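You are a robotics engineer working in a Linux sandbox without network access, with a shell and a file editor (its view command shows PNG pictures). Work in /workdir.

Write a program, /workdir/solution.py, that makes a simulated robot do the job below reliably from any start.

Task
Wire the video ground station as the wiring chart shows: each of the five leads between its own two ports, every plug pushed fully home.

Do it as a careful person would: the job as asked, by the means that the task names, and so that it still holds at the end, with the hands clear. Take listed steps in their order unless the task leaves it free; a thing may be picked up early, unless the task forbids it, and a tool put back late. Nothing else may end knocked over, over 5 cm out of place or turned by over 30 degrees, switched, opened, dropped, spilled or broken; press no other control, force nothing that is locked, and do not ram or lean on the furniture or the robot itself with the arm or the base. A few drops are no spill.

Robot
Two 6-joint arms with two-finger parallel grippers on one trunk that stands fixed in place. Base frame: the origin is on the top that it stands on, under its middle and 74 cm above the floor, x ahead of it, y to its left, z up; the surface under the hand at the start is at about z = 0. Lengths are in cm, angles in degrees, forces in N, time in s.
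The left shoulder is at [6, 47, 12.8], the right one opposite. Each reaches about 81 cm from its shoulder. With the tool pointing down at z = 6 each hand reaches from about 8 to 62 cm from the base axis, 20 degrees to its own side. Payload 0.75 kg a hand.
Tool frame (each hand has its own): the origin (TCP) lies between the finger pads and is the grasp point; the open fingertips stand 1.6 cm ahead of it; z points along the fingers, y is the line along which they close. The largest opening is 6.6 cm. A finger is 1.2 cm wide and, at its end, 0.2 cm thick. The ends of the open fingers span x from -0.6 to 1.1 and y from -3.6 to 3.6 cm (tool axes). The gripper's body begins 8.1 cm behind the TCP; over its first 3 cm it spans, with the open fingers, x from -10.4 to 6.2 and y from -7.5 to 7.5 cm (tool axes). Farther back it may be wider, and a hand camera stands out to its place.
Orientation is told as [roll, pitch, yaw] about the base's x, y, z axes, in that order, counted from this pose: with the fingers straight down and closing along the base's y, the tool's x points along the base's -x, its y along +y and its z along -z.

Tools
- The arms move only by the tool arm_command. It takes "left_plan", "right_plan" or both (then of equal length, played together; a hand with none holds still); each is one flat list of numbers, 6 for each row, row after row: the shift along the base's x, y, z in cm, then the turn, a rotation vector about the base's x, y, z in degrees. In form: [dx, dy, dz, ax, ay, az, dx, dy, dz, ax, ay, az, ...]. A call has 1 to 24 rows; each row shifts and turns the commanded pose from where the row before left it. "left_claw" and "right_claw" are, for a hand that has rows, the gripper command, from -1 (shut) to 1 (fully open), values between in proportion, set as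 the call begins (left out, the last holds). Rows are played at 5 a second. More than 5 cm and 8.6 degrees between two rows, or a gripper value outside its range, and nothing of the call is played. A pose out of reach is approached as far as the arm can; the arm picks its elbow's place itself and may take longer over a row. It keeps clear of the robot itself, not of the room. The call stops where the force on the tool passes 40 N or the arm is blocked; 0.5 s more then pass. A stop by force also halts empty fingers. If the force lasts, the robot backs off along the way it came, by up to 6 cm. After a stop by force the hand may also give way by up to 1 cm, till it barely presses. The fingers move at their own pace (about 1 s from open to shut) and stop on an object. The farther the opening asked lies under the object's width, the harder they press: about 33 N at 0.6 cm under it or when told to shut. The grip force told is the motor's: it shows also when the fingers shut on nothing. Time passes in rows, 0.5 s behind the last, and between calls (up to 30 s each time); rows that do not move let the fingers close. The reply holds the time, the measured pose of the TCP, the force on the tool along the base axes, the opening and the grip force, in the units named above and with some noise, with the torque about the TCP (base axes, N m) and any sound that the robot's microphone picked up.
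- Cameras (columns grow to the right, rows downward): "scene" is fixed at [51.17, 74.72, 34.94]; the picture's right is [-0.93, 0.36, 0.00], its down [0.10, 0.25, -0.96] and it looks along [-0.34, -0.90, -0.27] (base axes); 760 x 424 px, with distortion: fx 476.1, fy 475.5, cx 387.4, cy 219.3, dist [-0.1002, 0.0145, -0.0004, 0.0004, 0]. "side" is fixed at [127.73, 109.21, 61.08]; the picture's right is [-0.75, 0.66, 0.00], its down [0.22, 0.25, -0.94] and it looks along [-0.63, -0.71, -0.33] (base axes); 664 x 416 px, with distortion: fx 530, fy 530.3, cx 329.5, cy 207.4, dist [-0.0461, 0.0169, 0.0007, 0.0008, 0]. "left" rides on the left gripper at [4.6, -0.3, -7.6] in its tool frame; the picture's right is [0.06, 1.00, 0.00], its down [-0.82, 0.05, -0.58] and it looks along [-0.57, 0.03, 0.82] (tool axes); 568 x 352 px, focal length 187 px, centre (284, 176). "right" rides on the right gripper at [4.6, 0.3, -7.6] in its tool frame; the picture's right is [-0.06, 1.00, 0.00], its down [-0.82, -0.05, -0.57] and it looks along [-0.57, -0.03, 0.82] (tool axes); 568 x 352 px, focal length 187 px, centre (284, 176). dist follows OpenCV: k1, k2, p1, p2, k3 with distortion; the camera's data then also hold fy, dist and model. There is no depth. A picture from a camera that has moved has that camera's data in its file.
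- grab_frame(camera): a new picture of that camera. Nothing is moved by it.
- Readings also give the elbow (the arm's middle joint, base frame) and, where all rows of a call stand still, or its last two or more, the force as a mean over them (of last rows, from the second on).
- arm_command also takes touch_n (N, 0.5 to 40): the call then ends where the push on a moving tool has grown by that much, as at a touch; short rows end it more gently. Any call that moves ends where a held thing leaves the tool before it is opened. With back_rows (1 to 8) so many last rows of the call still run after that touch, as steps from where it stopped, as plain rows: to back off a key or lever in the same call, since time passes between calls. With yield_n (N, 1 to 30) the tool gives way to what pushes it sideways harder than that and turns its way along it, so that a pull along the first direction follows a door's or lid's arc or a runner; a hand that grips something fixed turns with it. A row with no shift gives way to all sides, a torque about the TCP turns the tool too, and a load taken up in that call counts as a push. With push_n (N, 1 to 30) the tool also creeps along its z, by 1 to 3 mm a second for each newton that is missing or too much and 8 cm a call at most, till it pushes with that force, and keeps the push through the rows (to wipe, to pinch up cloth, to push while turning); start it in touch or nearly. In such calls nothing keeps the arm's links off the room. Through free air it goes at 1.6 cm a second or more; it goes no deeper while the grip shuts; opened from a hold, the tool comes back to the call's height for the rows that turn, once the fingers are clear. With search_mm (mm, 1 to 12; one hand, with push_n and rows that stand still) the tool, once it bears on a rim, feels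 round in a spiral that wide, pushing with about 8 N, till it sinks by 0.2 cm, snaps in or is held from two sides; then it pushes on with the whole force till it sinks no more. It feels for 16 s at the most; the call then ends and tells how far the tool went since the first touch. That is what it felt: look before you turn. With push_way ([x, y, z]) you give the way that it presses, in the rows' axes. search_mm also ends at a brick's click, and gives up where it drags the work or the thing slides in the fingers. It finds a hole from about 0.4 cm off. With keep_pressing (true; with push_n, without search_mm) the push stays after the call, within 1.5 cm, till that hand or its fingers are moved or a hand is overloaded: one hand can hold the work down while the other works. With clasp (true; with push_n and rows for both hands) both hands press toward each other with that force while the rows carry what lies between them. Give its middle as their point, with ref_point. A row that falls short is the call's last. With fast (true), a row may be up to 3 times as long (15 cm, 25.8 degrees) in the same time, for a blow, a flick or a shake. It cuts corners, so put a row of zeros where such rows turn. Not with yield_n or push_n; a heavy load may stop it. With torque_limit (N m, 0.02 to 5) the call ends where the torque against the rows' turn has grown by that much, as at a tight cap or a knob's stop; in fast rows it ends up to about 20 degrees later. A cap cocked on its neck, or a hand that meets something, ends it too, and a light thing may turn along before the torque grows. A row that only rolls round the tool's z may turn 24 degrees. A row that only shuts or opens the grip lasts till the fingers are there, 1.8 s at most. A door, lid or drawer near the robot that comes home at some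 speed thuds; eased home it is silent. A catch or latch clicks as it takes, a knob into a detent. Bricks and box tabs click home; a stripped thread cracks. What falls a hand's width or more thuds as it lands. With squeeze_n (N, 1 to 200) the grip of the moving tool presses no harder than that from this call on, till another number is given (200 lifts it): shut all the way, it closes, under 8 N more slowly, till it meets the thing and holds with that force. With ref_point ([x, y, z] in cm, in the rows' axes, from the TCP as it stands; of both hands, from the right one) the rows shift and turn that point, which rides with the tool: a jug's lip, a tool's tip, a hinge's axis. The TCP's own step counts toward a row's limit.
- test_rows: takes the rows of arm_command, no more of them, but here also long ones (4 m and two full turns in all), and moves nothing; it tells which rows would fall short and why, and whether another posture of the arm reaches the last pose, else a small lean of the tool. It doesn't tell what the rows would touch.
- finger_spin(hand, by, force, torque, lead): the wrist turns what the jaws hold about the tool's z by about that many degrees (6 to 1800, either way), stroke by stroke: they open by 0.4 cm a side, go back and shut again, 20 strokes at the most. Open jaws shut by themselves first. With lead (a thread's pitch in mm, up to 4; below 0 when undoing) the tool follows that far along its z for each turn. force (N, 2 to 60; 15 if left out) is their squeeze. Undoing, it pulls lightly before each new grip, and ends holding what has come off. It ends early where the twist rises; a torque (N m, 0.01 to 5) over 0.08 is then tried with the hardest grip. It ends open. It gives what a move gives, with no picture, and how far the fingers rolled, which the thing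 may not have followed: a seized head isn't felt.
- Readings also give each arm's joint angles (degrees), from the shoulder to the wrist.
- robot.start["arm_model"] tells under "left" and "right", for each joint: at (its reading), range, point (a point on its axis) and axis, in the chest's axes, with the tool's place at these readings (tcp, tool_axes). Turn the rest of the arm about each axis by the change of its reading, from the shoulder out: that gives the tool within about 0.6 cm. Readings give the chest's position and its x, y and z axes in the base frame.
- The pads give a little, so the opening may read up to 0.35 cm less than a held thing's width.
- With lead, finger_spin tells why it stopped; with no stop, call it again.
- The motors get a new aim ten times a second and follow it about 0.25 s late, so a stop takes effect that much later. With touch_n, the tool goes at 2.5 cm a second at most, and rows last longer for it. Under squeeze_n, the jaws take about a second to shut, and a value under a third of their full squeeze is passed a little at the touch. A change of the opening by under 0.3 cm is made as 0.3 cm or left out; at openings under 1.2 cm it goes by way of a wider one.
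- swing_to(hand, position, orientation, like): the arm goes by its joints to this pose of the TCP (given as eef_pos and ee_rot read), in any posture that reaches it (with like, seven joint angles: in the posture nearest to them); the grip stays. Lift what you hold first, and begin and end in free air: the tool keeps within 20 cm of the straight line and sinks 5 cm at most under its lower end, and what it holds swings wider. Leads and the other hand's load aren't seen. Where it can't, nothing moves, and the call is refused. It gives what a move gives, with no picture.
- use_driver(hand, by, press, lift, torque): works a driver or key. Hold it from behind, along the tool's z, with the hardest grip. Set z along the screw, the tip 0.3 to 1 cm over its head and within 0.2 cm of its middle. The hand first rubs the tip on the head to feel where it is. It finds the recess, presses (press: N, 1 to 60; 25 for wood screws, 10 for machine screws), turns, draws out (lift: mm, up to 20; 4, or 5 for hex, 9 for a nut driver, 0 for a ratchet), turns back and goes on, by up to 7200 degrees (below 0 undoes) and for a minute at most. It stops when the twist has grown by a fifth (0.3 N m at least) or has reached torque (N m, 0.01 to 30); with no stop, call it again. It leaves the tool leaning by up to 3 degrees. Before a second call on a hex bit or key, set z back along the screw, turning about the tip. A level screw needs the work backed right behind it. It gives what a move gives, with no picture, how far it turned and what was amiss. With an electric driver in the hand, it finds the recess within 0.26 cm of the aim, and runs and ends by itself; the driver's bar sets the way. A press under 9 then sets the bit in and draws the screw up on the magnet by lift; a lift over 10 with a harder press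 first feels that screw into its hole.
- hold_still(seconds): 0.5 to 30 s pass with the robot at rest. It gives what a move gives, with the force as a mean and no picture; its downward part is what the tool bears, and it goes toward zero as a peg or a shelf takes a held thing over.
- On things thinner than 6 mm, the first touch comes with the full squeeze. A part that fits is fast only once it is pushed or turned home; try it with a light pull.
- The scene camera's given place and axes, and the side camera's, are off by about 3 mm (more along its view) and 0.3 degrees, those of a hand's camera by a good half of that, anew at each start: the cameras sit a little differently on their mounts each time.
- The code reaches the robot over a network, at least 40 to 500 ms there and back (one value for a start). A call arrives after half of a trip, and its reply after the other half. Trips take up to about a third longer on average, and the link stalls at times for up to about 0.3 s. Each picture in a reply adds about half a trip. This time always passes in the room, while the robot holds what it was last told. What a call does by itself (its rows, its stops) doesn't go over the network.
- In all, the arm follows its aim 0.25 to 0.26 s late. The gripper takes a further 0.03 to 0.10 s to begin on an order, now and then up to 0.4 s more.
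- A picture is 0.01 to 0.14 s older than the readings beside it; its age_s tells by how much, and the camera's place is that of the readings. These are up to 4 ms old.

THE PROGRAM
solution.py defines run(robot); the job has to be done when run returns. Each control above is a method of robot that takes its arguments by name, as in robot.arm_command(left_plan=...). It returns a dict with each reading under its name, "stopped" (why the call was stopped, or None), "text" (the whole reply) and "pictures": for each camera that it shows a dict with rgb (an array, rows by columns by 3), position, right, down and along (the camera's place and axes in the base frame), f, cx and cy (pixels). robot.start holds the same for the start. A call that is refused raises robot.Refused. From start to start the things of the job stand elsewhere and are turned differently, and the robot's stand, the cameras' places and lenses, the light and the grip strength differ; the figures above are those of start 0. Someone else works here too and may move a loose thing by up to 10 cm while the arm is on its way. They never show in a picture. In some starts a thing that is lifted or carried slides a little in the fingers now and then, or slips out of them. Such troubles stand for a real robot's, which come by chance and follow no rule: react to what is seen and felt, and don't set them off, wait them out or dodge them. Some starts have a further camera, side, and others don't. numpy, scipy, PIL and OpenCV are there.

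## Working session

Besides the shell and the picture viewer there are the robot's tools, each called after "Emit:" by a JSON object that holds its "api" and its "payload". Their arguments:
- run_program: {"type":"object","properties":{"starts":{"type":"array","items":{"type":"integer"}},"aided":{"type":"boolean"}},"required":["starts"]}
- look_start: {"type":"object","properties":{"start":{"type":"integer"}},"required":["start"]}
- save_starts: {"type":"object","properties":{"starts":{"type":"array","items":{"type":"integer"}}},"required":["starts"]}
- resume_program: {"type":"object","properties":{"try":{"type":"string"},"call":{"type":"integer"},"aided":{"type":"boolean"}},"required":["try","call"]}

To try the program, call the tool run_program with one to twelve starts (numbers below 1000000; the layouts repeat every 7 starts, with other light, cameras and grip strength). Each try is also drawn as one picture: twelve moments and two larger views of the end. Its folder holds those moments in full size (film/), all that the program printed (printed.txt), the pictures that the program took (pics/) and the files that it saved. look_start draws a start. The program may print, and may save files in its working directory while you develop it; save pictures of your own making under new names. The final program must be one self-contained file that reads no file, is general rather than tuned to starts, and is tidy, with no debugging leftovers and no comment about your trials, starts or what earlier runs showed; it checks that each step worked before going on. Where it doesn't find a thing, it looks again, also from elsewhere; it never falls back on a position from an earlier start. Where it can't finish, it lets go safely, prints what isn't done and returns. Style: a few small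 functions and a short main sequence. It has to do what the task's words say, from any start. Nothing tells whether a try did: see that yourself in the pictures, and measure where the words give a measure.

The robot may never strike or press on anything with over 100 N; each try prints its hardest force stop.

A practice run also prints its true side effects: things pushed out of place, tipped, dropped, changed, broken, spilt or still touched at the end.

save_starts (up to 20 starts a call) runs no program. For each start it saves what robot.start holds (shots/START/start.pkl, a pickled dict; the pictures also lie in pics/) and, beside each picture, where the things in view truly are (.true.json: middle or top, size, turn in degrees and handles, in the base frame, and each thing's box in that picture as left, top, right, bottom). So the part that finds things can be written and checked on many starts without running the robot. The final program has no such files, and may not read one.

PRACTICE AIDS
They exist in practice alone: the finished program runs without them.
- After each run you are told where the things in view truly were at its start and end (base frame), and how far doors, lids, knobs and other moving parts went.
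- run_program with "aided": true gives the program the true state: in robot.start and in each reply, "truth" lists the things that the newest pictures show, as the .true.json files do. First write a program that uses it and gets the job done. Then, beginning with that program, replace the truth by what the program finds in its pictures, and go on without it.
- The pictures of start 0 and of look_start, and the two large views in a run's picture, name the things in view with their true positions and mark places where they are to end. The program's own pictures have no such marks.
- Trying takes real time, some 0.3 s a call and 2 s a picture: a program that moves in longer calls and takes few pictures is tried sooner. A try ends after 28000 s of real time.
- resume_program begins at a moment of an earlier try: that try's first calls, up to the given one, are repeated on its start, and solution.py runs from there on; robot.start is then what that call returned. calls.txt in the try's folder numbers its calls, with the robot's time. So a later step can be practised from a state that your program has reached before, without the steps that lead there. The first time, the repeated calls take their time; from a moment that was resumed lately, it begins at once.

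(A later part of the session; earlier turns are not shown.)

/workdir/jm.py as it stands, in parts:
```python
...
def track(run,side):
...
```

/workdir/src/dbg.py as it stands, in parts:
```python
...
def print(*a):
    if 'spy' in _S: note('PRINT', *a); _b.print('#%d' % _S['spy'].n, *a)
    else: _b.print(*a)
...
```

```bash
cd /workdir && cat > jm5.py <<'E'
exec(open('jm.py').read().split("if __name__")[0])
import sys
M,O=track(sys.argv[1],sys.argv[2]); a,b=int(sys.argv[3]),int(sys.argv[4]); prev=None
np.set_printoptions(precision=1,floatmode='fixed',sign=' ')
for o in O:
    qc=o['q']+o['e']
    if a<=o['n']<=b and prev is not None: print(o['n'],'%2d'%len(o['rows']),'q',o['q'],'e',o['e'],'tau',o['tau'],'F',o['F'][:3],'T',o['F'][3:]*10)
    prev=(qc,o['q'])
E
python jm5.py 008_start8 right 385 428; python jm5.py 008_start10 left 40 75
```

```text
385  6 q [  59.5   12.2  115.0    1.2   79.5 -175.3] e [-0.4 -0.6 -1.3 -0.8  1.7 -1.9] tau [ 0.2 -0.1 -1.5  0.1 -0.7 -0.0] F [-1.9 -4.7  0.3] T [ 2.3 -0.8 -0.3]
387  2 q [  60.4   15.4  114.9    0.1   78.5 -175.4] e [-0.5 -0.5 -1.5 -0.9  1.6 -2.0] tau [ 0.2 -0.3 -1.5  0.1 -1.0 -0.0] F [-1.3 -3.7  1.1] T [-2.0  1.7 -0.6]
389  4 q [  60.4   17.1  114.8   -0.2   76.6 -175.4] e [-0.6 -0.4 -1.1 -0.8  1.3 -1.9] tau [-0.1  0.2 -0.8 -0.0 -0.8  0.0] F [-1.4 -2.1  2.1] T [-1.0  0.8  0.1]
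390  1 q [  60.4   17.3  114.8   -0.3   76.4 -175.3] e [-0.7 -0.4 -1.0 -0.7  1.2 -2.1] tau [-0.0 -0.1 -0.9 -0.1 -0.7 -0.0] F [-1.4 -1.9  1.3] T [-1.7  1.2 -0.3]
391  1 q [  60.4   17.5  114.8   -0.3   76.2 -175.3] e [-0.8 -0.5 -0.9 -0.8  1.2 -2.2] tau [-0.3  0.2 -0.6 -0.3 -0.8  0.0] F [-1.9 -1.0  2.4] T [-2.0  1.7  0.1]
392  1 q [  60.4   17.5  114.8   -0.4   76.1 -175.3] e [-1.0 -0.4 -0.8 -0.7  1.1 -2.3] tau [-0.0  0.5 -0.4 -0.1 -0.8 -0.0] F [-0.9 -1.1  3.1] T [-1.9  1.4 -0.5]
393  1 q [  60.4   17.7  114.8   -0.4   75.9 -175.3] e [-1.0 -0.5 -0.6 -0.7  1.0 -2.4] tau [ 0.3  0.4 -0.2  0.1 -0.6 -0.0] F [ 0.5 -1.1  2.4] T [-1.5  1.4 -0.6]
394  1 q [  60.3   17.7  114.8   -0.5   75.5 -175.4] e [-1.0 -0.4 -0.5 -0.7  1.1 -2.3] tau [-0.4  0.4  0.4 -0.3 -0.2  0.0] F [-0.6  1.4  1.9] T [-1.7  1.5  0.2]
395  1 q [  60.3   17.9  114.9   -0.5   75.3 -175.4] e [-1.0 -0.6 -0.3 -0.7  1.1 -2.3] tau [-0.1  0.7  0.7 -0.2 -0.2 -0.1] F [ 0.1  1.5  2.7] T [-1.7  1.0 -0.7]
396  1 q [  60.3   18.0  115.0   -0.5   75.1 -175.5] e [-1.0 -0.5 -0.3 -0.7  1.0 -2.2] tau [-0.2  2.2  1.7 -0.3 -0.5  0.0] F [ 0.5  2.5  7.5] T [-0.9  2.0 -0.6]
397  1 q [  60.3   18.0  115.0   -0.5   75.1 -175.5] e [-1.0 -0.6 -0.4 -0.7  1.2 -2.2] tau [ 0.2  2.1  1.7 -0.0 -0.2  0.0] F [ 1.6  1.5  6.4] T [ 1.2  1.0 -0.7]
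398  2 q [  60.8   18.0  115.0   -0.2   75.0 -175.5] e [-1.5 -0.6 -0.4 -1.0  1.2 -2.3] tau [-0.6  2.3  2.6 -0.6  0.2 -0.0] F [ 0.3  5.4  6.6] T [ 0.1  1.3 -0.7]
400 15 q [  58.6   22.8   99.6   20.5   77.5 -133.7] e [-0.7 -0.2 -1.1  0.1  1.6 -1.9] tau [-0.1  0.6  0.2 -0.0 -0.4 -0.0] F [ 0.0 -0.1  2.2] T [-2.1  0.8  0.8]
402 11 q [  62.4   20.7  105.1   21.8   71.6 -131.7] e [-0.5 -1.6 -0.8  0.1  1.4 -1.5] tau [ 1.0 -0.2  2.2  0.1  1.4 -0.0] F [ 4.8  6.4 -2.0] T [-1.9  0.7  0.6]
403  9 q [  62.7   19.7  105.2   21.9   71.2 -131.7] e [-0.6 -1.8 -0.8  0.0  1.5 -1.5] tau [ 0.4 -0.4  1.8 -0.0  1.2  0.0] F [ 3.2  6.2 -2.4] T [-2.1  0.5  1.4]
404  9 q [  62.6   19.5  105.0   21.8   71.2 -131.6] e [-0.7 -1.7 -0.6  0.1  1.6 -1.7] tau [ 0.5 -0.3  2.1 -0.1  1.6 -0.0] F [ 3.2  6.5 -2.8] T [ 0.5 -0.9 -0.5]
405  9 q [  62.6   19.3  105.8   21.9   71.1 -131.9] e [-0.8 -1.3 -1.4  0.0  2.0 -1.6] tau [ 0.4 -0.2  2.0 -0.1  1.3  0.0] F [ 3.4  6.5 -1.9] T [-1.5  0.9  1.1]
406 10 q [  62.5   19.8  105.0   21.8   71.3 -131.7] e [-0.7 -1.6 -1.0  0.1  1.9 -1.5] tau [ 0.3 -0.2  2.0 -0.1  1.3  0.0] F [ 3.1  6.3 -1.8] T [-1.3  0.6  1.1]
407  9 q [  62.6   19.8  104.8   21.8   71.6 -131.4] e [-0.9 -1.7 -0.7  0.1  1.8 -2.0] tau [ 0.9 -0.2  2.1  0.1  1.6  0.0] F [ 4.5  6.0 -2.5] T [ 0.0 -0.4  0.4]
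409  2 q [  62.8   19.3  105.5   22.1   71.1 -131.3] e [-0.8 -1.6 -1.0 -0.0  1.8 -2.1] tau [ 0.6  0.2  2.2 -0.1  1.2  0.0] F [ 3.7  6.3 -0.7] T [-1.7  0.9  1.1]
410  2 q [  63.1   19.2  105.8   22.2   70.7 -131.6] e [-0.7 -1.6 -1.0 -0.1  1.9 -1.9] tau [ 0.8 -0.5  1.9  0.1  1.4 -0.0] F [ 4.3  6.5 -2.6] T [-2.5  0.9  0.8]
411  2 q [  63.4   18.9  106.1   22.3   70.6 -131.6] e [-0.7 -1.6 -1.0 -0.2  2.0 -1.7] tau [ 0.7 -0.4  1.9  0.0  1.4  0.0] F [ 4.0  6.3 -2.5] T [-1.6  0.7  1.1]
412  2 q [  63.7   18.7  106.3   22.1   70.3 -130.9] e [-0.5 -1.5 -1.1 -0.0  2.1 -1.9] tau [ 1.0 -0.5  2.0  0.1  1.5 -0.0] F [ 4.8  6.5 -3.0] T [-1.4  1.2  0.2]
413  2 q [  63.7   18.7  106.3   22.1   70.4 -130.8] e [ 0.0 -1.4 -1.0  0.3  2.3 -2.1] tau [ 1.2 -1.3  1.5  0.4  1.9 -0.0] F [ 4.9  5.8 -5.8] T [ 0.2 -1.5 -0.2]
414  2 q [  63.7   18.7  106.3   22.1   70.4 -130.9] e [ 0.6 -1.3 -1.0  0.6  2.7 -2.2] tau [ 2.0 -1.7  1.0  1.1  1.9 -0.0] F [ 6.7  3.9 -6.7] T [-0.4 -2.7 -0.1]
415  2 q [  63.7   18.7  106.3   22.1   70.4 -130.9] e [ 1.1 -1.2 -1.0  0.9  3.0 -2.4] tau [ 2.9 -1.7  1.6  1.3  2.4 -0.1] F [ 9.3  4.5 -7.4] T [ 1.2 -2.4 -1.2]
416  2 q [  63.7   18.7  106.1   22.1   70.6 -131.0] e [ 1.6 -1.1 -0.9  1.2  3.1 -2.5] tau [ 3.0 -2.1  0.7  1.6  2.3 -0.1] F [ 8.6  2.0 -8.8] T [ 3.6 -4.5 -2.1]
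417  2 q [  63.7   18.7  106.1   22.1   70.6 -131.2] e [ 2.1 -1.0 -0.9  1.4  3.4 -2.4] tau [ 4.1 -1.2  1.9  2.1  2.6 -0.0] F [12.3  2.8 -6.5] T [ 1.6 -5.5 -1.0]
418  2 q [  63.7   18.8  105.9   22.1   70.9 -131.2] e [ 2.6 -1.0 -0.6  1.7  3.3 -2.3] tau [ 4.6 -1.9  2.1  2.2  3.2 -0.1] F [13.7  4.0 -9.1] T [ 2.8 -5.4 -1.7]
419  2 q [  63.7   18.8  105.9   22.2   70.9 -131.2] e [ 3.2 -1.0 -0.5  2.0  3.5 -2.2] tau [ 5.2 -1.1  3.3  2.4  3.5 -0.0] F [16.3  5.8 -7.3] T [ 1.1 -5.8 -0.3]
420  2 q [  63.7   18.8  105.9   22.2   71.0 -131.0] e [ 3.7 -1.0 -0.3  2.2  3.6 -2.2] tau [ 6.0 -1.3  2.9  2.7  3.6 -0.1] F [17.6  3.7 -7.8] T [ 2.7 -6.4 -1.9]
421  2 q [  63.9   18.8  105.9   22.4   71.1 -130.5] e [ 4.1 -1.0 -0.2  2.1  3.6 -2.7] tau [ 6.4 -1.4  3.4  2.8  4.0 -0.2] F [19.0  5.2 -8.7] T [ 2.5 -6.9 -2.6]
422  2 q [  63.9   18.8  105.9   22.4   71.1 -130.5] e [ 4.5 -1.2  0.0  2.1  3.3 -2.7] tau [ 6.9 -0.9  4.4  2.6  4.1 -0.2] F [21.1  7.7 -6.7] T [-0.7 -3.5 -2.1]
423  2 q [  63.9   18.8  105.9   22.4   71.1 -130.4] e [ 5.1 -1.3  0.2  2.2  3.3 -2.9] tau [ 7.7 -0.8  4.9  2.9  4.4 -0.2] F [23.5  8.2 -6.9] T [-0.4 -3.1 -2.2]
424  2 q [  63.9   18.8  105.9   22.4   71.1 -130.4] e [ 5.7 -1.4  0.3  2.3  3.4 -3.1] tau [ 8.5 -0.7  5.7  3.2  4.9 -0.3] F [26.2  9.6 -7.1] T [-1.3 -4.3 -2.2]
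425  2 q [  63.9   18.8  105.9   22.4   71.0 -130.4] e [ 6.3 -1.5  0.5  2.4  3.4 -3.3] tau [ 9.1  0.6  7.6  2.9  5.4 -0.2] F [28.6 12.5 -4.1] T [-1.2 -3.0 -2.0]
426  2 q [  63.7   18.6  106.1   22.4   70.9 -130.4] e [ 7.2 -1.4  0.3  2.5  3.6 -3.4] tau [ 0.2  0.3 -0.7  0.1 -0.7 -0.0] F [-0.3 -2.9  1.8] T [-0.5  0.8  0.1]
428  2 q [  62.5   20.0  105.1   24.1   72.7 -133.1] e [-0.2  0.3 -0.3  0.2  0.2 -0.2] tau [-0.1 -0.0 -1.7  0.3 -1.0 -0.0] F [-2.1 -5.6  1.0] T [ 1.2 -1.2 -0.6]
40  4 q [  61.5   46.6   61.8   25.3   82.7 -121.2] e [ 0.1 -0.5 -0.0  0.4  0.1 -0.4] tau [-0.1  1.1  0.4 -0.1 -0.3  0.0] F [ 0.0  0.2  2.6] T [ 1.6  0.7 -0.9]
41  1 q [  61.5   46.7   62.7   25.3   82.2 -121.5] e [ 0.0 -0.8 -0.2  0.5  0.2 -0.3] tau [ 0.7  0.9  1.2 -0.0  0.5 -0.0] F [ 2.5 -3.0  1.3] T [ 1.5  0.6 -0.6]
42  1 q [  61.5   46.7   62.9   25.3   82.0 -121.7] e [ 0.0 -0.8 -0.1  0.5  0.2 -0.2] tau [ 0.1  0.9  1.0 -0.2  0.3  0.0] F [ 1.2 -2.6  1.4] T [ 1.6  0.5 -0.9]
43  1 q [  61.5   46.7   62.9   25.3   82.0 -121.7] e [ 0.0 -0.7 -0.1  0.5  0.1 -0.3] tau [-0.0  0.7  0.6 -0.1  0.1  0.0] F [ 0.6 -1.4  1.3] T [ 1.3  0.7 -0.8]
44  1 q [  61.5   46.7   62.9   25.4   81.9 -121.8] e [ 0.0 -0.7  0.0  0.5 -0.1 -0.4] tau [ 0.5  2.1  1.4 -0.1  0.1 -0.0] F [ 1.7 -1.5  4.0] T [ 2.0  0.3 -0.9]
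45  1 q [  61.5   46.7   62.9   25.4   81.9 -121.8] e [ 0.1 -0.5  0.0  0.4 -0.2 -0.4] tau [ 0.3  1.8  0.7  0.0 -0.4 -0.0] F [ 0.6  0.7  4.1] T [ 2.5 -0.4 -1.1]
46  1 q [  61.5   46.7   62.9   25.5   81.8 -121.8] e [ 0.1 -0.4  0.1  0.3 -0.3 -0.5] tau [ 0.6  3.0  1.2 -0.2 -0.7 -0.1] F [ 0.9  1.2  6.7] T [ 3.1  0.6 -0.9]
47  1 q [  61.5   46.7   62.9   25.5   81.8 -121.8] e [ 0.1 -0.5  0.1  0.3 -0.2 -0.5] tau [ 0.2  3.4  1.2 -0.3 -0.8 -0.1] F [-0.2  2.0  7.5] T [ 2.2 -0.2 -0.2]
48  2 q [  61.4   46.7   62.9   25.6   82.1 -121.8] e [ 0.2 -0.6  0.1  0.3 -0.5 -0.4] tau [-0.2  2.2 -1.0 -0.0 -2.0 -0.0] F [-3.6  8.8  6.3] T [-0.4 -0.9  0.7]
50 13 q [  63.7   30.0   87.0   25.3   76.0 -127.6] e [ 0.1 -0.5  0.2  0.4 -0.1 -0.2] tau [-0.0  0.9  0.6 -0.2 -0.1 -0.0] F [ 0.3 -0.7  2.3] T [ 1.5  0.5 -0.6]
52  9 q [  66.3   29.8   90.2   26.1   73.9 -126.0] e [ 0.2 -2.0  0.1  0.2  0.1  0.1] tau [ 0.4 -0.3  2.1 -0.3  1.5  0.0] F [ 2.8 -7.8 -2.3] T [ 0.8  1.0 -0.9]
53  9 q [  66.4   28.1   90.7   25.9   74.0 -125.9] e [ 0.2 -2.1  0.2  0.2 -0.0  0.0] tau [ 1.0 -0.6  1.9 -0.0  1.6 -0.0] F [ 4.1 -7.3 -2.9] T [ 0.9  1.2 -0.3]
54  9 q [  66.4   27.6   91.1   25.8   73.8 -125.8] e [ 0.2 -1.8  0.1  0.4 -0.1 -0.1] tau [ 0.8 -0.2  2.1 -0.1  1.6  0.0] F [ 3.7 -7.5 -1.9] T [ 1.3  0.3 -0.7]
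55  9 q [  66.4   28.0   91.0   25.8   73.6 -126.2] e [ 0.2 -2.0  0.2  0.6  0.1  0.1] tau [ 0.9 -0.5  2.2  0.0  1.7  0.0] F [ 4.1 -8.0 -2.6] T [ 1.7  0.1 -1.2]
56  9 q [  66.4   27.9   90.9   26.1   73.8 -125.8] e [ 0.2 -2.0  0.3  0.4  0.1  0.0] tau [ 1.2 -0.0  2.3  0.1  1.6  0.0] F [ 4.8 -7.4 -1.4] T [ 1.6  0.5 -1.2]
58  9 q [  66.4   27.9   90.8   26.1   74.0 -125.9] e [ 0.2 -1.9  0.2  0.4 -0.2  0.0] tau [ 0.7 -0.4  2.0 -0.1  1.5  0.0] F [ 3.5 -7.4 -2.2] T [ 1.3  0.9 -1.0]
59  2 q [  66.8   27.8   91.1   26.2   73.7 -125.9] e [ 0.2 -2.0  0.3  0.4 -0.2  0.1] tau [ 0.8 -0.3  2.2 -0.1  1.6  0.0] F [ 3.7 -7.9 -2.2] T [ 1.3  0.3 -1.1]
60  2 q [  67.0   27.6   91.3   26.2   73.6 -125.7] e [ 0.2 -2.0  0.5  0.4 -0.4  0.2] tau [ 0.8 -0.1  2.1 -0.1  1.4  0.0] F [ 3.5 -7.0 -1.4] T [ 1.2  0.6 -0.9]
61  2 q [  67.0   27.4   91.7   26.2   73.1 -125.7] e [ 0.6 -2.1  0.5  0.5 -0.4  0.4] tau [ 1.3  0.0  2.5  0.0  1.7  0.0] F [ 4.9 -7.7 -1.5] T [ 0.9  0.6 -0.8]
62  2 q [  67.0   27.2   92.0   26.3   72.8 -125.5] e [ 1.2 -1.8  0.2  0.7  0.2  0.2] tau [ 2.1 -0.2  2.5  0.4  1.9  0.0] F [ 6.8 -7.6 -2.1] T [ 1.4  0.1 -1.0]
63  2 q [  66.9   27.2   92.0   26.3   72.9 -125.5] e [ 1.9 -1.5 -0.1  0.9  0.6  0.0] tau [ 2.6 -1.2  0.6  1.1  1.4 -0.0] F [ 6.3 -1.7 -4.3] T [-1.5 -2.5  0.9]
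64  2 q [  66.9   27.2   92.0   26.3   73.0 -125.6] e [ 2.6 -1.3 -0.3  1.1  0.9 -0.1] tau [ 3.7 -1.4  0.3  1.5  1.4 -0.0] F [ 8.4 -0.2 -4.7] T [-2.2 -2.0  1.5]
65  2 q [  66.9   27.2   91.7   26.2   73.6 -125.7] e [ 3.3 -1.2 -0.1  1.4  0.7 -0.0] tau [ 4.2 -1.9 -0.6  2.0  1.1 -0.1] F [ 9.2  2.6 -5.4] T [-1.8 -2.4  1.7]
66  2 q [  66.9   27.2   91.6   26.2   73.7 -125.6] e [ 3.9 -1.2  0.1  1.7  0.7 -0.2] tau [ 4.6 -1.4  0.3  1.9  1.4 -0.1] F [10.4  0.9 -4.5] T [-1.8 -2.3  1.7]
67  2 q [  66.9   27.2   91.5   26.1   73.7 -125.4] e [ 4.6 -1.3  0.3  2.0  0.7 -0.3] tau [ 5.4 -0.8  1.1  2.1  1.7 -0.0] F [12.7 -0.2 -3.3] T [-1.2 -1.7  1.0]
68  2 q [  66.9   27.2   91.5   26.1   73.7 -125.4] e [ 5.2 -1.4  0.5  2.2  0.7 -0.5] tau [ 7.0 -0.6  1.9  2.6  2.2 -0.1] F [16.7 -1.3 -3.3] T [-0.4 -2.5  1.5]
69  5 q [  66.8   27.0   91.7   26.2   73.8 -125.5] e [ 0.3 -1.6 -0.2  0.3 -0.1  0.1] tau [ 0.0 -0.9 -0.5  0.3  0.3  0.0] F [-0.1  0.3 -2.5] T [-1.2 -2.0  0.2]
71  2 q [  66.8   27.0   91.5   26.3   73.8 -125.6] e [ 0.2 -0.9 -0.6  0.2 -0.4  0.1] tau [-0.4 -1.1 -1.8  0.3 -0.9  0.0] F [-1.5  3.8 -1.4] T [ 1.5  0.9 -1.1]
72  2 q [  66.8   27.0   91.3   26.1   73.5 -125.7] e [ 0.0 -0.4 -0.6  0.2 -0.3 -0.1] tau [-0.9 -0.6 -2.3  0.0 -1.6 -0.0] F [-3.4  6.2  0.4] T [ 1.1  1.8 -0.1]
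73  2 q [  66.5   27.8   90.8   26.0   73.5 -126.0] e [-0.1 -0.6 -0.3  0.3 -0.2 -0.2] tau [-0.5 -0.4 -2.1  0.2 -1.2 -0.0] F [-2.9  6.5  0.0] T [-1.7 -0.3  1.2]
74  2 q [  66.8   27.8   90.5   25.9   73.7 -125.6] e [ 0.2 -1.2 -0.5  0.3 -0.1 -0.0] tau [ 0.6 -0.8 -0.9  0.4 -0.2 -0.0] F [ 0.8  2.2 -1.5] T [-0.3  0.5  0.3]
```

```bash
cd /workdir && cat src/b_motion.py
```

```text
# ---------------------------------------------------------------- the hands

DOWN = np.diag([-1.0, 1, -1])
WIDEST = 6.6
FINGERTIPS = np.array([0.5, 0, 1.6])    # in the tool's frame
HULL = [(x, y, z) for y, z, xs in ((7.5, -8.1, (-10.4, 6.2)), (3.5, -3, (-1, 2))) for x in xs for y in (-y, y)]
STILL = np.zeros(6)
JOINTS = [0, 1, 3, 4, 5, 6]             # those of the readings that move
STIFFNESS = np.array([1.25, 4.5, 4.5, 1.25, 1.25, 0.4])     # theirs, in N m per degree


def leaning(heading, tilt, place):
    """A tool pose whose fingers lean toward the heading, with the camera behind them."""
    return Pose(about(Z, heading) @ about(Y, -tilt) @ DOWN, np.array(place, float))


def heading_of(tool):
    return bearing(tool.R[:, 1]) - 90


def step_between(start, end):
    """The row that leads from one pose to another."""
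    return np.r_[end.p - start.p, np.degrees(turn_of(end.R @ start.R.T))]


class Arm:
    """The geometry of an arm whose joints give way like springs."""

    def __init__(self, model):
        self.at, self.points, axes = (np.array(model[key], float)[JOINTS] for key in ("at", "point", "axis"))
        self.axes = axes / np.linalg.norm(axes, axis=1)[:, None]
        self.tcp = np.array(model["tcp"], float)

    def links(self, angles):
        pose = Pose(np.eye(3), np.zeros(3))
        for axis, point, angle in zip(self.axes, self.points, angles - self.at):
            pose = pose @ Pose(about(axis, angle), point - about(axis, angle) @ point)
            yield pose

    def tool(self, angles):
        return list(self.links(angles))[-1] @ Pose(np.eye(3), self.tcp)

    def turns(self, angles, row, force):
        """How far to turn the joints' aims so that the tool makes that step and presses that much harder."""
        links, tcp = list(self.links(angles)), self.tool(angles).p
        axes = np.array([link.R @ axis for link, axis in zip(links, self.axes)])
        levers = np.cross(axes, [tcp - link(point) for link, point in zip(links, self.points)])
        return np.linalg.solve(np.c_[np.radians(levers), axes].T, row) + levers @ force / 100 / STIFFNESS


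class Hand:
    """One arm, steered by where its camera finds it on the mat."""

    def __init__(self, robot, side):
        self.robot, self.side, self.sign = robot, side, 1 if side == "left" else -1
        self.arm = Arm(robot.start["arm_model"][side])
        self.take(robot.start)
        self.mount = self.read.inverse() @ View(robot.start["pictures"][side]).pose
        self.twist, self.offset = np.eye(3), np.zeros(3)
        self.grid = self.ports = self.partner = None
        self.parked = False

    def take(self, reply):
        angles = Rotation.from_euler("xyz", reply[self.side + "_ee_rot"], degrees=True)
        self.read = Pose(angles.as_matrix() @ DOWN, np.array(reply[self.side + "_eef_pos"], float))
        self.joints = np.array(reply[self.side + "_joint angles"], float)[JOINTS]
        self.opening = reply[self.side + "_opening"]
        self.force = np.array(reply[self.side + "_contact_force"], float)
        self.stopped, self.heard = reply.get("stopped"), str(reply.get("heard"))

    @property
    def pose(self):
        return Pose(self.twist @ self.read.R, self.read.p + self.offset)

    @property
    def front(self):
        return max(port.p[0] for port in self.ports.values())

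    def look(self):
        view = View(self.robot.grab_frame(camera=self.side)["pictures"][self.side])
        self.read = view.pose @ self.mount.inverse()
        view.pose = self.pose @ self.mount
        self.grid = locate(view, self.grid)
        true = view.pose @ self.mount.inverse()
        self.twist, self.offset = true.R @ self.read.R.T, true.p - self.read.p
        note("look", self.robot.n, view.supports[:2], "tcp", true.p, "twist", np.degrees(turn_of(self.twist)), "off", self.offset)  #DBG
        return view

    def play(self, rows, **options):
        if self.parked:
            self.partner.park()
            self.parked = False
        for first in range(0, len(rows), 24):
            plan = {self.side + "_plan": [float(n) for n in np.ravel(rows[first:first + 24])]}
            self.take(self.robot.arm_command(**plan, **options))
            if self.stopped:
                return

    def follow(self, path, pace=2.5, rest=0, **options):
        """Plays the steps from each pose of the path to the next."""
        rows = []
        for start, end in zip(path, path[1:]):
            step = step_between(start, end)
            count = int(max(np.linalg.norm(step[:3]) / pace, np.linalg.norm(step[3:]) / 8)) + 1
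            rows += [step / count] * count
        self.play(rows + [STILL] * rest, **options)

    def move(self, *path, **options):
        self.follow((self.pose, *path), **options)

    def over(self, pose, height):
        """A path to the pose that keeps at that height on the way and turns as the wrist's range allows."""
        first, last = (end.shifted(max(height - end.p[2], 0) * Z) for end in (self.pose, pose))
        wrist = [wrapped(self.sign * heading_of(end) - 300) + 300 for end in (first, last)]
        if abs(wrist[1] - wrist[0]) > 90:
            return first, leaning(self.sign * np.mean(wrist), 0, (first.p + last.p) / 2 + 3 * Z), last, pose
        return (pose,) if np.linalg.norm((last.p - first.p)[:2]) < 1 else (first, last, pose)

    def look_from(self, pose):
        self.move(*self.over(pose, 8), rest=1)
        return self.look()

    def reaches(self, pose):
        """Whether the hand gets there from above, with some reach to spare."""
        self.partner.park()
        path = (self.pose, *self.over(pose, 8), pose.shifted(-1.5 * self.sign * Y))
        rows = [step_between(start, end) for start, end in zip(path, path[1:])]
        reply = self.robot.test_rows(**{self.side + "_plan": [float(n) for n in np.ravel(rows)]})
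        note("test", self.side, pose.p, heading_of(pose) % 360, reply["text"][:200].replace("\n", " | "))  #DBG
        return "fall short" not in reply["text"]

    def clears(self, pose):
        """Whether the gripper keeps off the devices, their aerials and the screen."""
        x, _, z = pose(HULL).T
        return np.all(z > np.select([x > self.front + 1, x > self.front - 2.5], [0, 8.5], 15.5))

    def grip(self, opening):
        self.play([STILL] * 2, **{self.side + "_claw": 2 * min(opening, WIDEST) / WIDEST - 1})

    def lower(self, pose):
        """Sinks to the pose, or to just where the fingers touch."""
        self.move(pose.shifted(0.8 * Z), pace=0.4, touch_n=12)
        idle = self.force[2]
        for _ in range(14):
            if self.stopped or self.force[2] - idle > 4:
                return self.play([np.r_[0.1 * Z, 0, 0, 0]])
            short = pose.p - self.pose.p
            if short[2] > 0:
                return
            self.play([np.r_[short[:2] * 0.5 * (short[2] < -0.5), -0.13, 0, 0, 0]])

    def swing_clear(self):
        self.take(self.robot.swing_to(hand=self.side, position=[28, 36 * self.sign, 22], orientation=[0, 0, 180]))
        self.parked = True

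    def park(self):
        if not self.parked:
            self.move(*self.over(leaning(180, 0, [28, 36 * self.sign, 22]), 12), pace=4)
            self.parked = True
```

```bash
cd /workdir && cat src/c_job.py && cat src/dbg.py && cat build.sh
```

```text
# ---------------------------------------------------------------- finding things

Seat = namedtuple("Seat", "plug home")      # a plug that is seen in a port, and whether it is fully in


def survey(hand):
    """Finds the ports as this hand's camera sees them, from farther back if need be."""
    for back in (0, 3, 6):
        try:
            hand.grid = None
            hand.look_from(leaning(180, 0, [26 + back, 14 * hand.sign, 13 + back / 2]))
            spots = [(20, 24, 9), (18, 18, 7), (20, 12, 9), (18, 6, 7), (20, 0, 9)]
            hand.ports = find_ports([hand.look_from(leaning(180, 25, [x + back, y * hand.sign, z])) for x, y, z in spots])
            note("port", hand.ports["hub 5 V"].p - np.r_[hand.grid, 0])  #DBG
            return
        except Trouble as trouble:
            print(f"{hand.side} hand: {trouble}")
    raise Trouble("the station is not found")


def agree(hands):
    """Shifts the hands' frames to their mean, so that a place means the same to both."""
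    middles = [hand.ports["hub 12 V"].p * [1, 1, 0] for hand in hands]
    for hand, middle in zip(hands, middles):
        shift = np.mean(middles, axis=0) - middle
        hand.grid, hand.offset = hand.grid + shift[:2], hand.offset + shift
        hand.ports = {name: port.shifted(shift) for name, port in hand.ports.items()}


def hand_for(hands, y):
    """The hand on that side; in the middle, the one that is at work."""
    return max(hands, key=lambda hand: hand.sign * y - 6 * hand.parked)


def search(hands, lead, around, count):
    """Looks over the table, from around that y outward, till so many loose plugs of the lead are seen."""
    spots = [(x, y) for x in (9, 17, 24) for y in (-38, -26, -14, 0, 14, 26, 38) if x < 24 or y]
    found = []
    for done, (x, y) in enumerate(sorted(spots, key=lambda spot: spot[0] + abs(spot[1] - around))):
        hand = hand_for(hands, y)
        if hand.opening < 4:
            hand.grip(WIDEST)
        view = hand.look_from(leaning(180, 15, [hand.front + x, y, 12]))
        for plug in find_plugs(view, lead, hand.front):
            if all(np.linalg.norm(plug.p - other.p) > 2.5 for other in found):
                found.append(plug)
        if len(found) >= (count if done < 4 else 1):
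            break
    return found[:count]


def close_look(hand, lead, near):
    """The pose of the plug that lies about there, seen from close above."""
    heading = 180 + np.clip(wrapped(bearing(near.R[:, 0]) - 180), -15, 15)
    view = hand.look_from(leaning(heading, 20, [max(near.p[0], hand.front + 4), near.p[1], 7]))
    plugs = [plug for plug in find_plugs(view, lead, hand.front) if np.linalg.norm(plug.p - near.p) < 3.5]
    if not plugs:
        raise Trouble("the plug is not where it was seen")
    return refit(view, lead, min(plugs, key=lambda plug: np.linalg.norm(plug.p - near.p)))


def refit(view, lead, guess):
    """The plug's pose in a near view: flat on the mat, unless it is clearly propped up."""
    mask = tint(view, lead)
    loose, match = fit_plug(view, mask, lead, guess, LOOSE)
    note("refit", match, _desc(loose), _true(lead, loose))  #DBG
    if match < 0.4:
        raise Trouble("the plug is not where it was seen")
    if abs(loose.R[2, 0]) > 0.08 or loose.p[2] - lead.height / 2 > 0.033 * np.linalg.norm(loose.p - view.pose.p):
        return loose
    flat = Pose(about(Z, bearing(loose.R[:, 0])), np.r_[loose.p[:2], lead.height / 2])
    return fit_plug(view, mask, lead, flat, LYING)[0]


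def at_port(hands, lead, name):
    """How the lead's plug sits in that port, or None if none shows there from two places."""
    hand = hand_for(hands, 2 * hands[0].ports[name].p[1])
    home = hand.ports[name] @ ahead(-BODY / 2)
    for above in ([1.5, 0, 4.5], [3, hand.sign, 6]):
        view = hand.look_from(leaning(180, 25, home.p + above))
        mask = tint(view, lead)
        fits = [fit_plug(view, mask, lead, home @ ahead(-out), (0.01, 0.03, 0.03, 0.5, 0.1, 0.04)) for out in (0, 0.6)]
        plug, match = max(fits, key=lambda fit: fit[1])
        note("at_port", name, match, (home.inverse() @ plug).p, _desc(plug), _true(lead, plug))  #DBG
        if match > 0.35:
            return Seat(plug, (home.inverse() @ plug).p[0] > -0.2)
    return None


# ---------------------------------------------------------------- handling a plug

Grip = namedtuple("Grip", "plug fitted")    # in the tool's frame: the plug as taken, and its outline's free fit
Hold = namedtuple("Hold", "swerve tilt")    # the hand's turn from the plug's heading, and its lean
HOLDS = [Hold(swerve, 30) for swerve in (0, 15, -15, 30, -30)]      # these serve for plugging in
MAKESHIFTS = [Hold(swerve, 5) for swerve in (0, 30, -30)]           # these only for laying a plug elsewhere


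def straddling(lead, plug, hold):
    """The tool pose with the fingertips beside the plug, down to its underside."""
    tips = plug([0.1, 0, 0]) + (0.6 * np.sin(np.radians(hold.tilt)) - lead.height / 2) * Z
    return leaning(bearing(plug.R[:, 0]) + hold.swerve, hold.tilt, tips) @ Pose(np.eye(3), -FINGERTIPS)


def choose_hold(hands, lead, plug, name):
    """The hand and hold to take the plug with, and whether they also bring it into the port."""
    y = hands[0].ports[name].p[1]
    near, far = sorted(hands, key=lambda hand: -hand.sign * (4 * y + plug.p[1]))
    holds = HOLDS if plug.R[0, 0] < 0.2 else []
    choices = [(hand, hold, hand.sign * y > -4.5 and hold in HOLDS)
               for hand in (near, far) for hold in holds + MAKESHIFTS]
    for hand, hold, direct in sorted(choices, key=lambda choice: not choice[2]):
        pose = straddling(lead, plug, hold)
        if hand.clears(pose) and hand.reaches(pose):
            return hand, hold, direct
    raise Trouble("the plug lies out of reach")


def pick(hand, lead, plug, hold):
    """Takes the plug and measures how it sits in the fingers."""
    hand.grip(lead.width + 1.1 + 0.03 * abs(hold.swerve))
    plug = refit(hand.look_from(straddling(lead, plug, hold).shifted(3.5 * Z)), lead, plug)
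    plug = refit(hand.look_from(straddling(lead, plug, hold).shifted(1.7 * Z)), lead, plug)
    goal = straddling(lead, plug, hold)
    hand.lower(goal.shifted(-0.3 * Z))
    if hand.pose.p[2] > goal.p[2] + 0.3:    # a finger stands on something that lies beside the plug
        hand.grip(lead.width + 0.3)
        hand.lower(goal.shifted(-0.3 * Z))
    note("bottom", step_between(goal, hand.pose))  #DBG
    hand.grip(0)
    if not -0.3 < hand.opening - lead.width < 0.1:
        raise Trouble("the fingers did not close on the plug alone")
    view = hand.look()
    aside = (plug.inverse() @ hand.pose)(FINGERTIPS)[1]
    aligned = about(Z, heading_of(hand.pose) - bearing(plug.R[:, 0])) @ plug.R
    plug = refit(view, lead, Pose(aligned, plug(aside * Y)))
    note("held", _desc(plug), _true(lead, plug))  #DBG
    fitted = fit_plug(view, tint(view, lead), lead, plug, LOOSE)[0]
    return Grip(hand.pose.inverse() @ plug, hand.pose.inverse() @ fitted)


def holds_plug(hand, lead):
    return hand.opening > lead.width - 0.5


def find_tip(hand, lead, grip):
    """The pose of the plug's tip in the tool's frame: as it was taken, unless it is seen to have slid."""
    view = hand.look()
    if not holds_plug(hand, lead):
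        raise Trouble("the plug slipped out")
    mask, length = tint(view, lead), ahead(BODY / 2 + lead.pin)
    slides = ((0, 0), (0.2, 0), (-0.2, 0), (0, 0.4), (0, -0.4))
    fits = [fit_plug(view, mask, lead, (hand.pose @ grip.fitted).nudged([0, a, 0, x, 0, 0]), LOOSE) for a, x in slides]
    fitted, match = max(fits, key=lambda fit: fit[1] + 0.05 * (fit is fits[0]))
    taken = grip.plug @ length
    tip = hand.pose.inverse() @ fitted @ grip.fitted.inverse() @ taken
    slid = taken.inverse() @ tip
    note("find_tip", np.array([f[1] for f in fits]), slid.p, np.degrees(turn_of(slid.R)), _desc(hand.pose @ grip.plug), _true(lead, hand.pose @ grip.plug))  #DBG
    if match < 0.35 or np.linalg.norm(turn_of(slid.R)) > 0.35:
        raise Trouble("the plug has shifted in the fingers")
    return tip if np.linalg.norm(slid.p) > 0.13 or np.linalg.norm(turn_of(slid.R)) > 0.05 else taken


def line_up(hand, tip, port):
    """Brings the tip before the port, always by the same slanting stroke, so that the joints' friction repeats."""
    goal = port @ ahead(-0.5) @ tip.inverse()
    if not hand.clears(goal.shifted(-1.5 * X)):
        raise Trouble("the plug has shifted in the fingers")
    for _ in range(6):
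        miss = hand.pose(tip.p) - goal(tip.p)
        note("miss", miss, step_between(goal, hand.pose)[3:])  #DBG
        if np.abs(miss) @ [0.2, 1, 1] < 0.12:
            return
        end = goal.shifted(0.3 * miss.clip(-0.2, 0.2))
        hand.move(end.shifted([1.3, -hand.sign, -0.9]), end, pace=0.5, rest=1)


def lean_on(hand, tip, port, way):
    """Pushes (way 1) or pulls (-1) the plug straight, harder as long as it sticks, till it snaps in or is out."""
    start, joints = hand.pose, hand.joints
    aim, force, before = joints, 0, -way * np.inf
    for _ in range(30):
        at = port.inverse() @ hand.pose @ tip
        note("lean", at.p, np.degrees(turn_of(at.R)), hand.force, force)  #DBG
        gained, before = way * (at.p[0] - before), at.p[0]
        harder = 2 if gained < 0.1 and at.p[0] > -0.2 else 0
        force += harder
        if force > (26 if at.p[0] > 0.2 else 14) or way < 0 and at.p[0] < -0.4:
            break
        aside = at.p[1:] * (force <= 6 and at.p[0] < 0.1)
        shift = np.r_[way * (gained if force else 0.25), -0.7 * aside]
        goal = port @ Pose(turn(0.3 * turn_of(at.R)), at.p + shift) @ tip.inverse()
        last, aim = aim, aim + hand.arm.turns(hand.joints, step_between(hand.pose, goal), way * harder * port.R[:, 0])
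        hand.follow([hand.arm.tool(last), hand.arm.tool(aim)], rest=1)
        if hand.stopped or "snap" in hand.heard:
            break
    snapped = "snap" in hand.heard
    note("leaned", (port.inverse() @ hand.pose @ tip).p, hand.force, force, snapped, hand.stopped)  #DBG
    if not hand.stopped:
        eased = joints + hand.arm.turns(joints, step_between(start, hand.pose), np.zeros(3))
        hand.follow([hand.arm.tool(aim), hand.arm.tool(eased)], pace=1.2, rest=1)
    return snapped


def insert(hand, lead, grip, port):
    """Carries the held plug to the port, unless it hangs there already, and pushes it in."""
    if np.linalg.norm(hand.pose(grip.plug(BODY / 2 * X)) - port.p) > 1.2:
        hand.move(*hand.over(port @ ahead(-3 - lead.pin - BODY / 2) @ grip.plug.inverse(), 7.5), pace=1.5, rest=1)
        if hand.stopped:
            raise Trouble("the plug did not get to the port")
    for higher in (0, 0, 0.15, -0.15):
        aim = port.shifted(higher * Z)
        for _ in range(2):
            tip = find_tip(hand, lead, grip)
            if (port.inverse() @ hand.pose @ tip).p[0] < 0.1:
                line_up(hand, tip, aim)
        if lean_on(hand, tip, aim, 1):
            return
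        tip = find_tip(hand, lead, grip)
        note("depth", (port.inverse() @ hand.pose @ tip).p)  #DBG
        if (port.inverse() @ hand.pose @ tip).p[0] > 0.7:   # deep enough to stay there, for a look and a new hold
            return
        lean_on(hand, tip, aim, -1)
    raise Trouble("the plug does not go in")


def set_down(hand, lead, grip, y):
    """Lays the held plug on the mat, pointing at the station."""
    pose = Pose(about(Z, 180), np.array([hand.front + 9, y, lead.height / 2])) @ grip.plug.inverse()
    hand.move(hand.pose.shifted([1.5, 0, 0.5]))
    hand.move(*hand.over(pose.shifted(2.5 * Z), 7), pace=1.5)
    hand.lower(pose)


def connect(hands, lead, plug, name):
    """Takes the plug and pushes it into that port, or else lays it down where it is easier to take."""
    hand, hold, direct = choose_hold(hands, lead, plug, name)
    if plug.p[2] < 2:
        plug = close_look(hand, lead, plug)
        hand, hold, direct = choose_hold(hands, lead, plug, name)
    port, grip = hand.ports[name], None
    note("HOLD", hand.side, hold, direct)  #DBG
    try:
        grip = pick(hand, lead, plug, hold)
        if not direct:
            raise Trouble("the plug needs another hold")
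        insert(hand, lead, grip, port)
    except Trouble:
        if grip and holds_plug(hand, lead):
            set_down(hand, lead, grip, hand.sign * np.clip(hand.sign * port.p[1], -2, 25))
        raise
    finally:
        hand.grip(lead.width + 1.1)
        hand.move(hand.pose.shifted([0.5, 0, 4]), pace=1)


# ---------------------------------------------------------------- the job

def pair_up(plugs, ys):
    """The loose plug and the free port to do next: left to left, right to right, and away from the other plug."""
    if len(plugs) == 1:
        return plugs[0], min(ys, key=lambda name: abs(ys[name] - plugs[0].p[1]))
    plugs, names = sorted(plugs, key=lambda plug: plug.p[1]), sorted(ys, key=ys.get)
    first = max((0, 1), key=lambda k: abs(ys[names[k]] - plugs[1 - k].p[1]))
    return plugs[first], names[first]


def wire(hands, colour, seats):
    """Plugs the lead into both of its ports; seats holds what was last seen at each port."""
    lead = LEADS[colour]
    around = 1.3 * np.mean([hands[0].ports[name].p[1] for name in lead.ports])
    for _ in range(7):
        short = [name for name in lead.ports if seats[name] and not seats[name].home]
        free = {name: hands[0].ports[name].p[1] for name in lead.ports if not seats[name]}
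        if short:
            plug, name = seats[short[0]].plug, short[0]
        elif free and (plugs := search(hands, lead, around, len(free))):
            plug, name = pair_up(plugs, free)
            around = np.mean([plug.p[1] for plug in plugs])
        else:
            return
        note("JOB", colour, name, _desc(plug), _true(lead, plug))  #DBG
        try:
            connect(hands, lead, plug, name)
        except Trouble as trouble:
            print(f"{colour} lead, {name}: {trouble}")
        seats[name] = at_port(hands, lead, name)


def undone(seats):
    return [name for name, seat in seats.items() if not (seat and seat.home)]


def run(robot):
    hands = left, right = Hand(robot, "left"), Hand(robot, "right")
    left.partner, right.partner = right, left
    leads = {name: lead for name in reversed(PANEL) for lead in LEADS.values() if name in lead.ports}
    seats = dict.fromkeys(leads)
    try:
        for hand in hands:
            hand.swing_clear()
        for hand in hands:
            survey(hand)
        agree(hands)
        for _ in range(2):
            for colour in LEADS:
                wire(hands, colour, seats)
            seats = {name: at_port(hands, lead, name) for name, lead in leads.items()}
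            if not undone(seats):
                break
    except (Trouble, robot.Refused) as trouble:
        print(trouble)
    for hand in hands:
        hand.park()
    print("Not pushed home: " + ", ".join(undone(seats)) if undone(seats) else "All five leads are wired.")


import pickle as _pickle, time as _time, builtins as _b, traceback as _tb
np.set_printoptions(precision=2, suppress=True, linewidth=220, legacy='1.25')
_LOG, _NOTES, _S, _CAP = [], [], {}, 900
def note(*a):
    _NOTES.append(' '.join(('%.2f' % x if isinstance(x, (float, np.floating)) else str(x)) for x in a))
def print(*a):
    if 'spy' in _S: note('PRINT', *a); _b.print('#%d' % _S['spy'].n, *a)
    else: _b.print(*a)
class _Spy:
    def __init__(s, robot): s._r = robot; s.start = robot.start; s.Refused = robot.Refused; s.n = 0; s.truth = robot.start.get('truth'); _S['spy'] = s
    def __getattr__(s, name):
        def call(**k):
            s.n += 1
            if s.n > _CAP: raise RuntimeError('call cap')
            try: r = getattr(s._r, name)(**k)
            except Exception as e: _LOG.append(('refused', k, {'text': str(e)})); note('REFUSED', name, e); raise
            _LOG.append((name, k, {a: b for a, b in r.items() if a != 'pictures'}))
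            if r.get('truth'): s.truth = r['truth']
            if name == 'grab_frame': _S['side'] = k['camera']
            if 't' in r and name != 'test_rows':
                h = k.get('hand') or ('left' if 'left_plan' in k else 'right')
                extra = [l[:150] for l in r['text'].split('\n') if not l.startswith(('left_', 'right_', 'chest', 't:', 'left joints', 'right joints', 'stops so far'))]
                d = np.reshape(k.get(h + '_plan', [0] * 6), (-1, 6))
                note(f"  #{s.n} t={r['t']:.0f} {h[0]} {len(d)}x", d.sum(0), f"p={r[h+'_eef_pos']} r={r[h+'_ee_rot']} F={r[h+'_contact_force']} o={r[h+'_opening']} w={r[h+'_joint angles'][-1]}", extra or '')
            return r
        return call
def _dump():
    open('notes.txt', 'w').write('\n'.join(_NOTES) + '\n'); _pickle.dump(_LOG, open('log.pkl', 'wb'))
def _desc(p): return f"{p.p} hd {bearing(p.R[:,0])%360:.1f} pitch {np.degrees(np.arcsin(-p.R[2,0])):.1f}"
def _true(lead, pose):
    if 'spy' not in _S: return ''
    colour = [c for c in LEADS if LEADS[c] is lead][0]
    T = [t for t in _S['spy'].truth or [] if t['name'] == colour + ' plug']
    if not T: return ''
    grid = _S['hands'][_S['side']].grid
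    off = np.r_[wrapped(grid - [0.5, 2.0], 5), 0]
    c = pose([(lead.pin - 1) / 2, 0, 0]) - off
    t = min(T, key=lambda t: np.linalg.norm(np.array(t['centre']) - c))
    return f"TRUE d={c - t['centre']} yaw {(t['yaw'] + 90) % 360} pitch {90 - t['tilt']}"
_init = Hand.__init__
def _new(s, robot, side): _init(s, robot, side); _S.setdefault('hands', {})[side] = s
Hand.__init__ = _new
if 'run' in globals():
    _run = run
    def run(robot):
        try: _run(_Spy(robot))
        except BaseException: note(_tb.format_exc()); raise
        finally: _dump()
#!/bin/bash
cd /workdir
if [ "$1" = final ]; then cat src/a_vision.py src/b_motion.py src/c_job.py | grep -v '#DBG$' > solution.py
else cat src/a_vision.py src/b_motion.py src/c_job.py src/dbg.py $2 > solution.py; fi
python -c "exec(open('solution.py').read())" && wc -l solution.py
```

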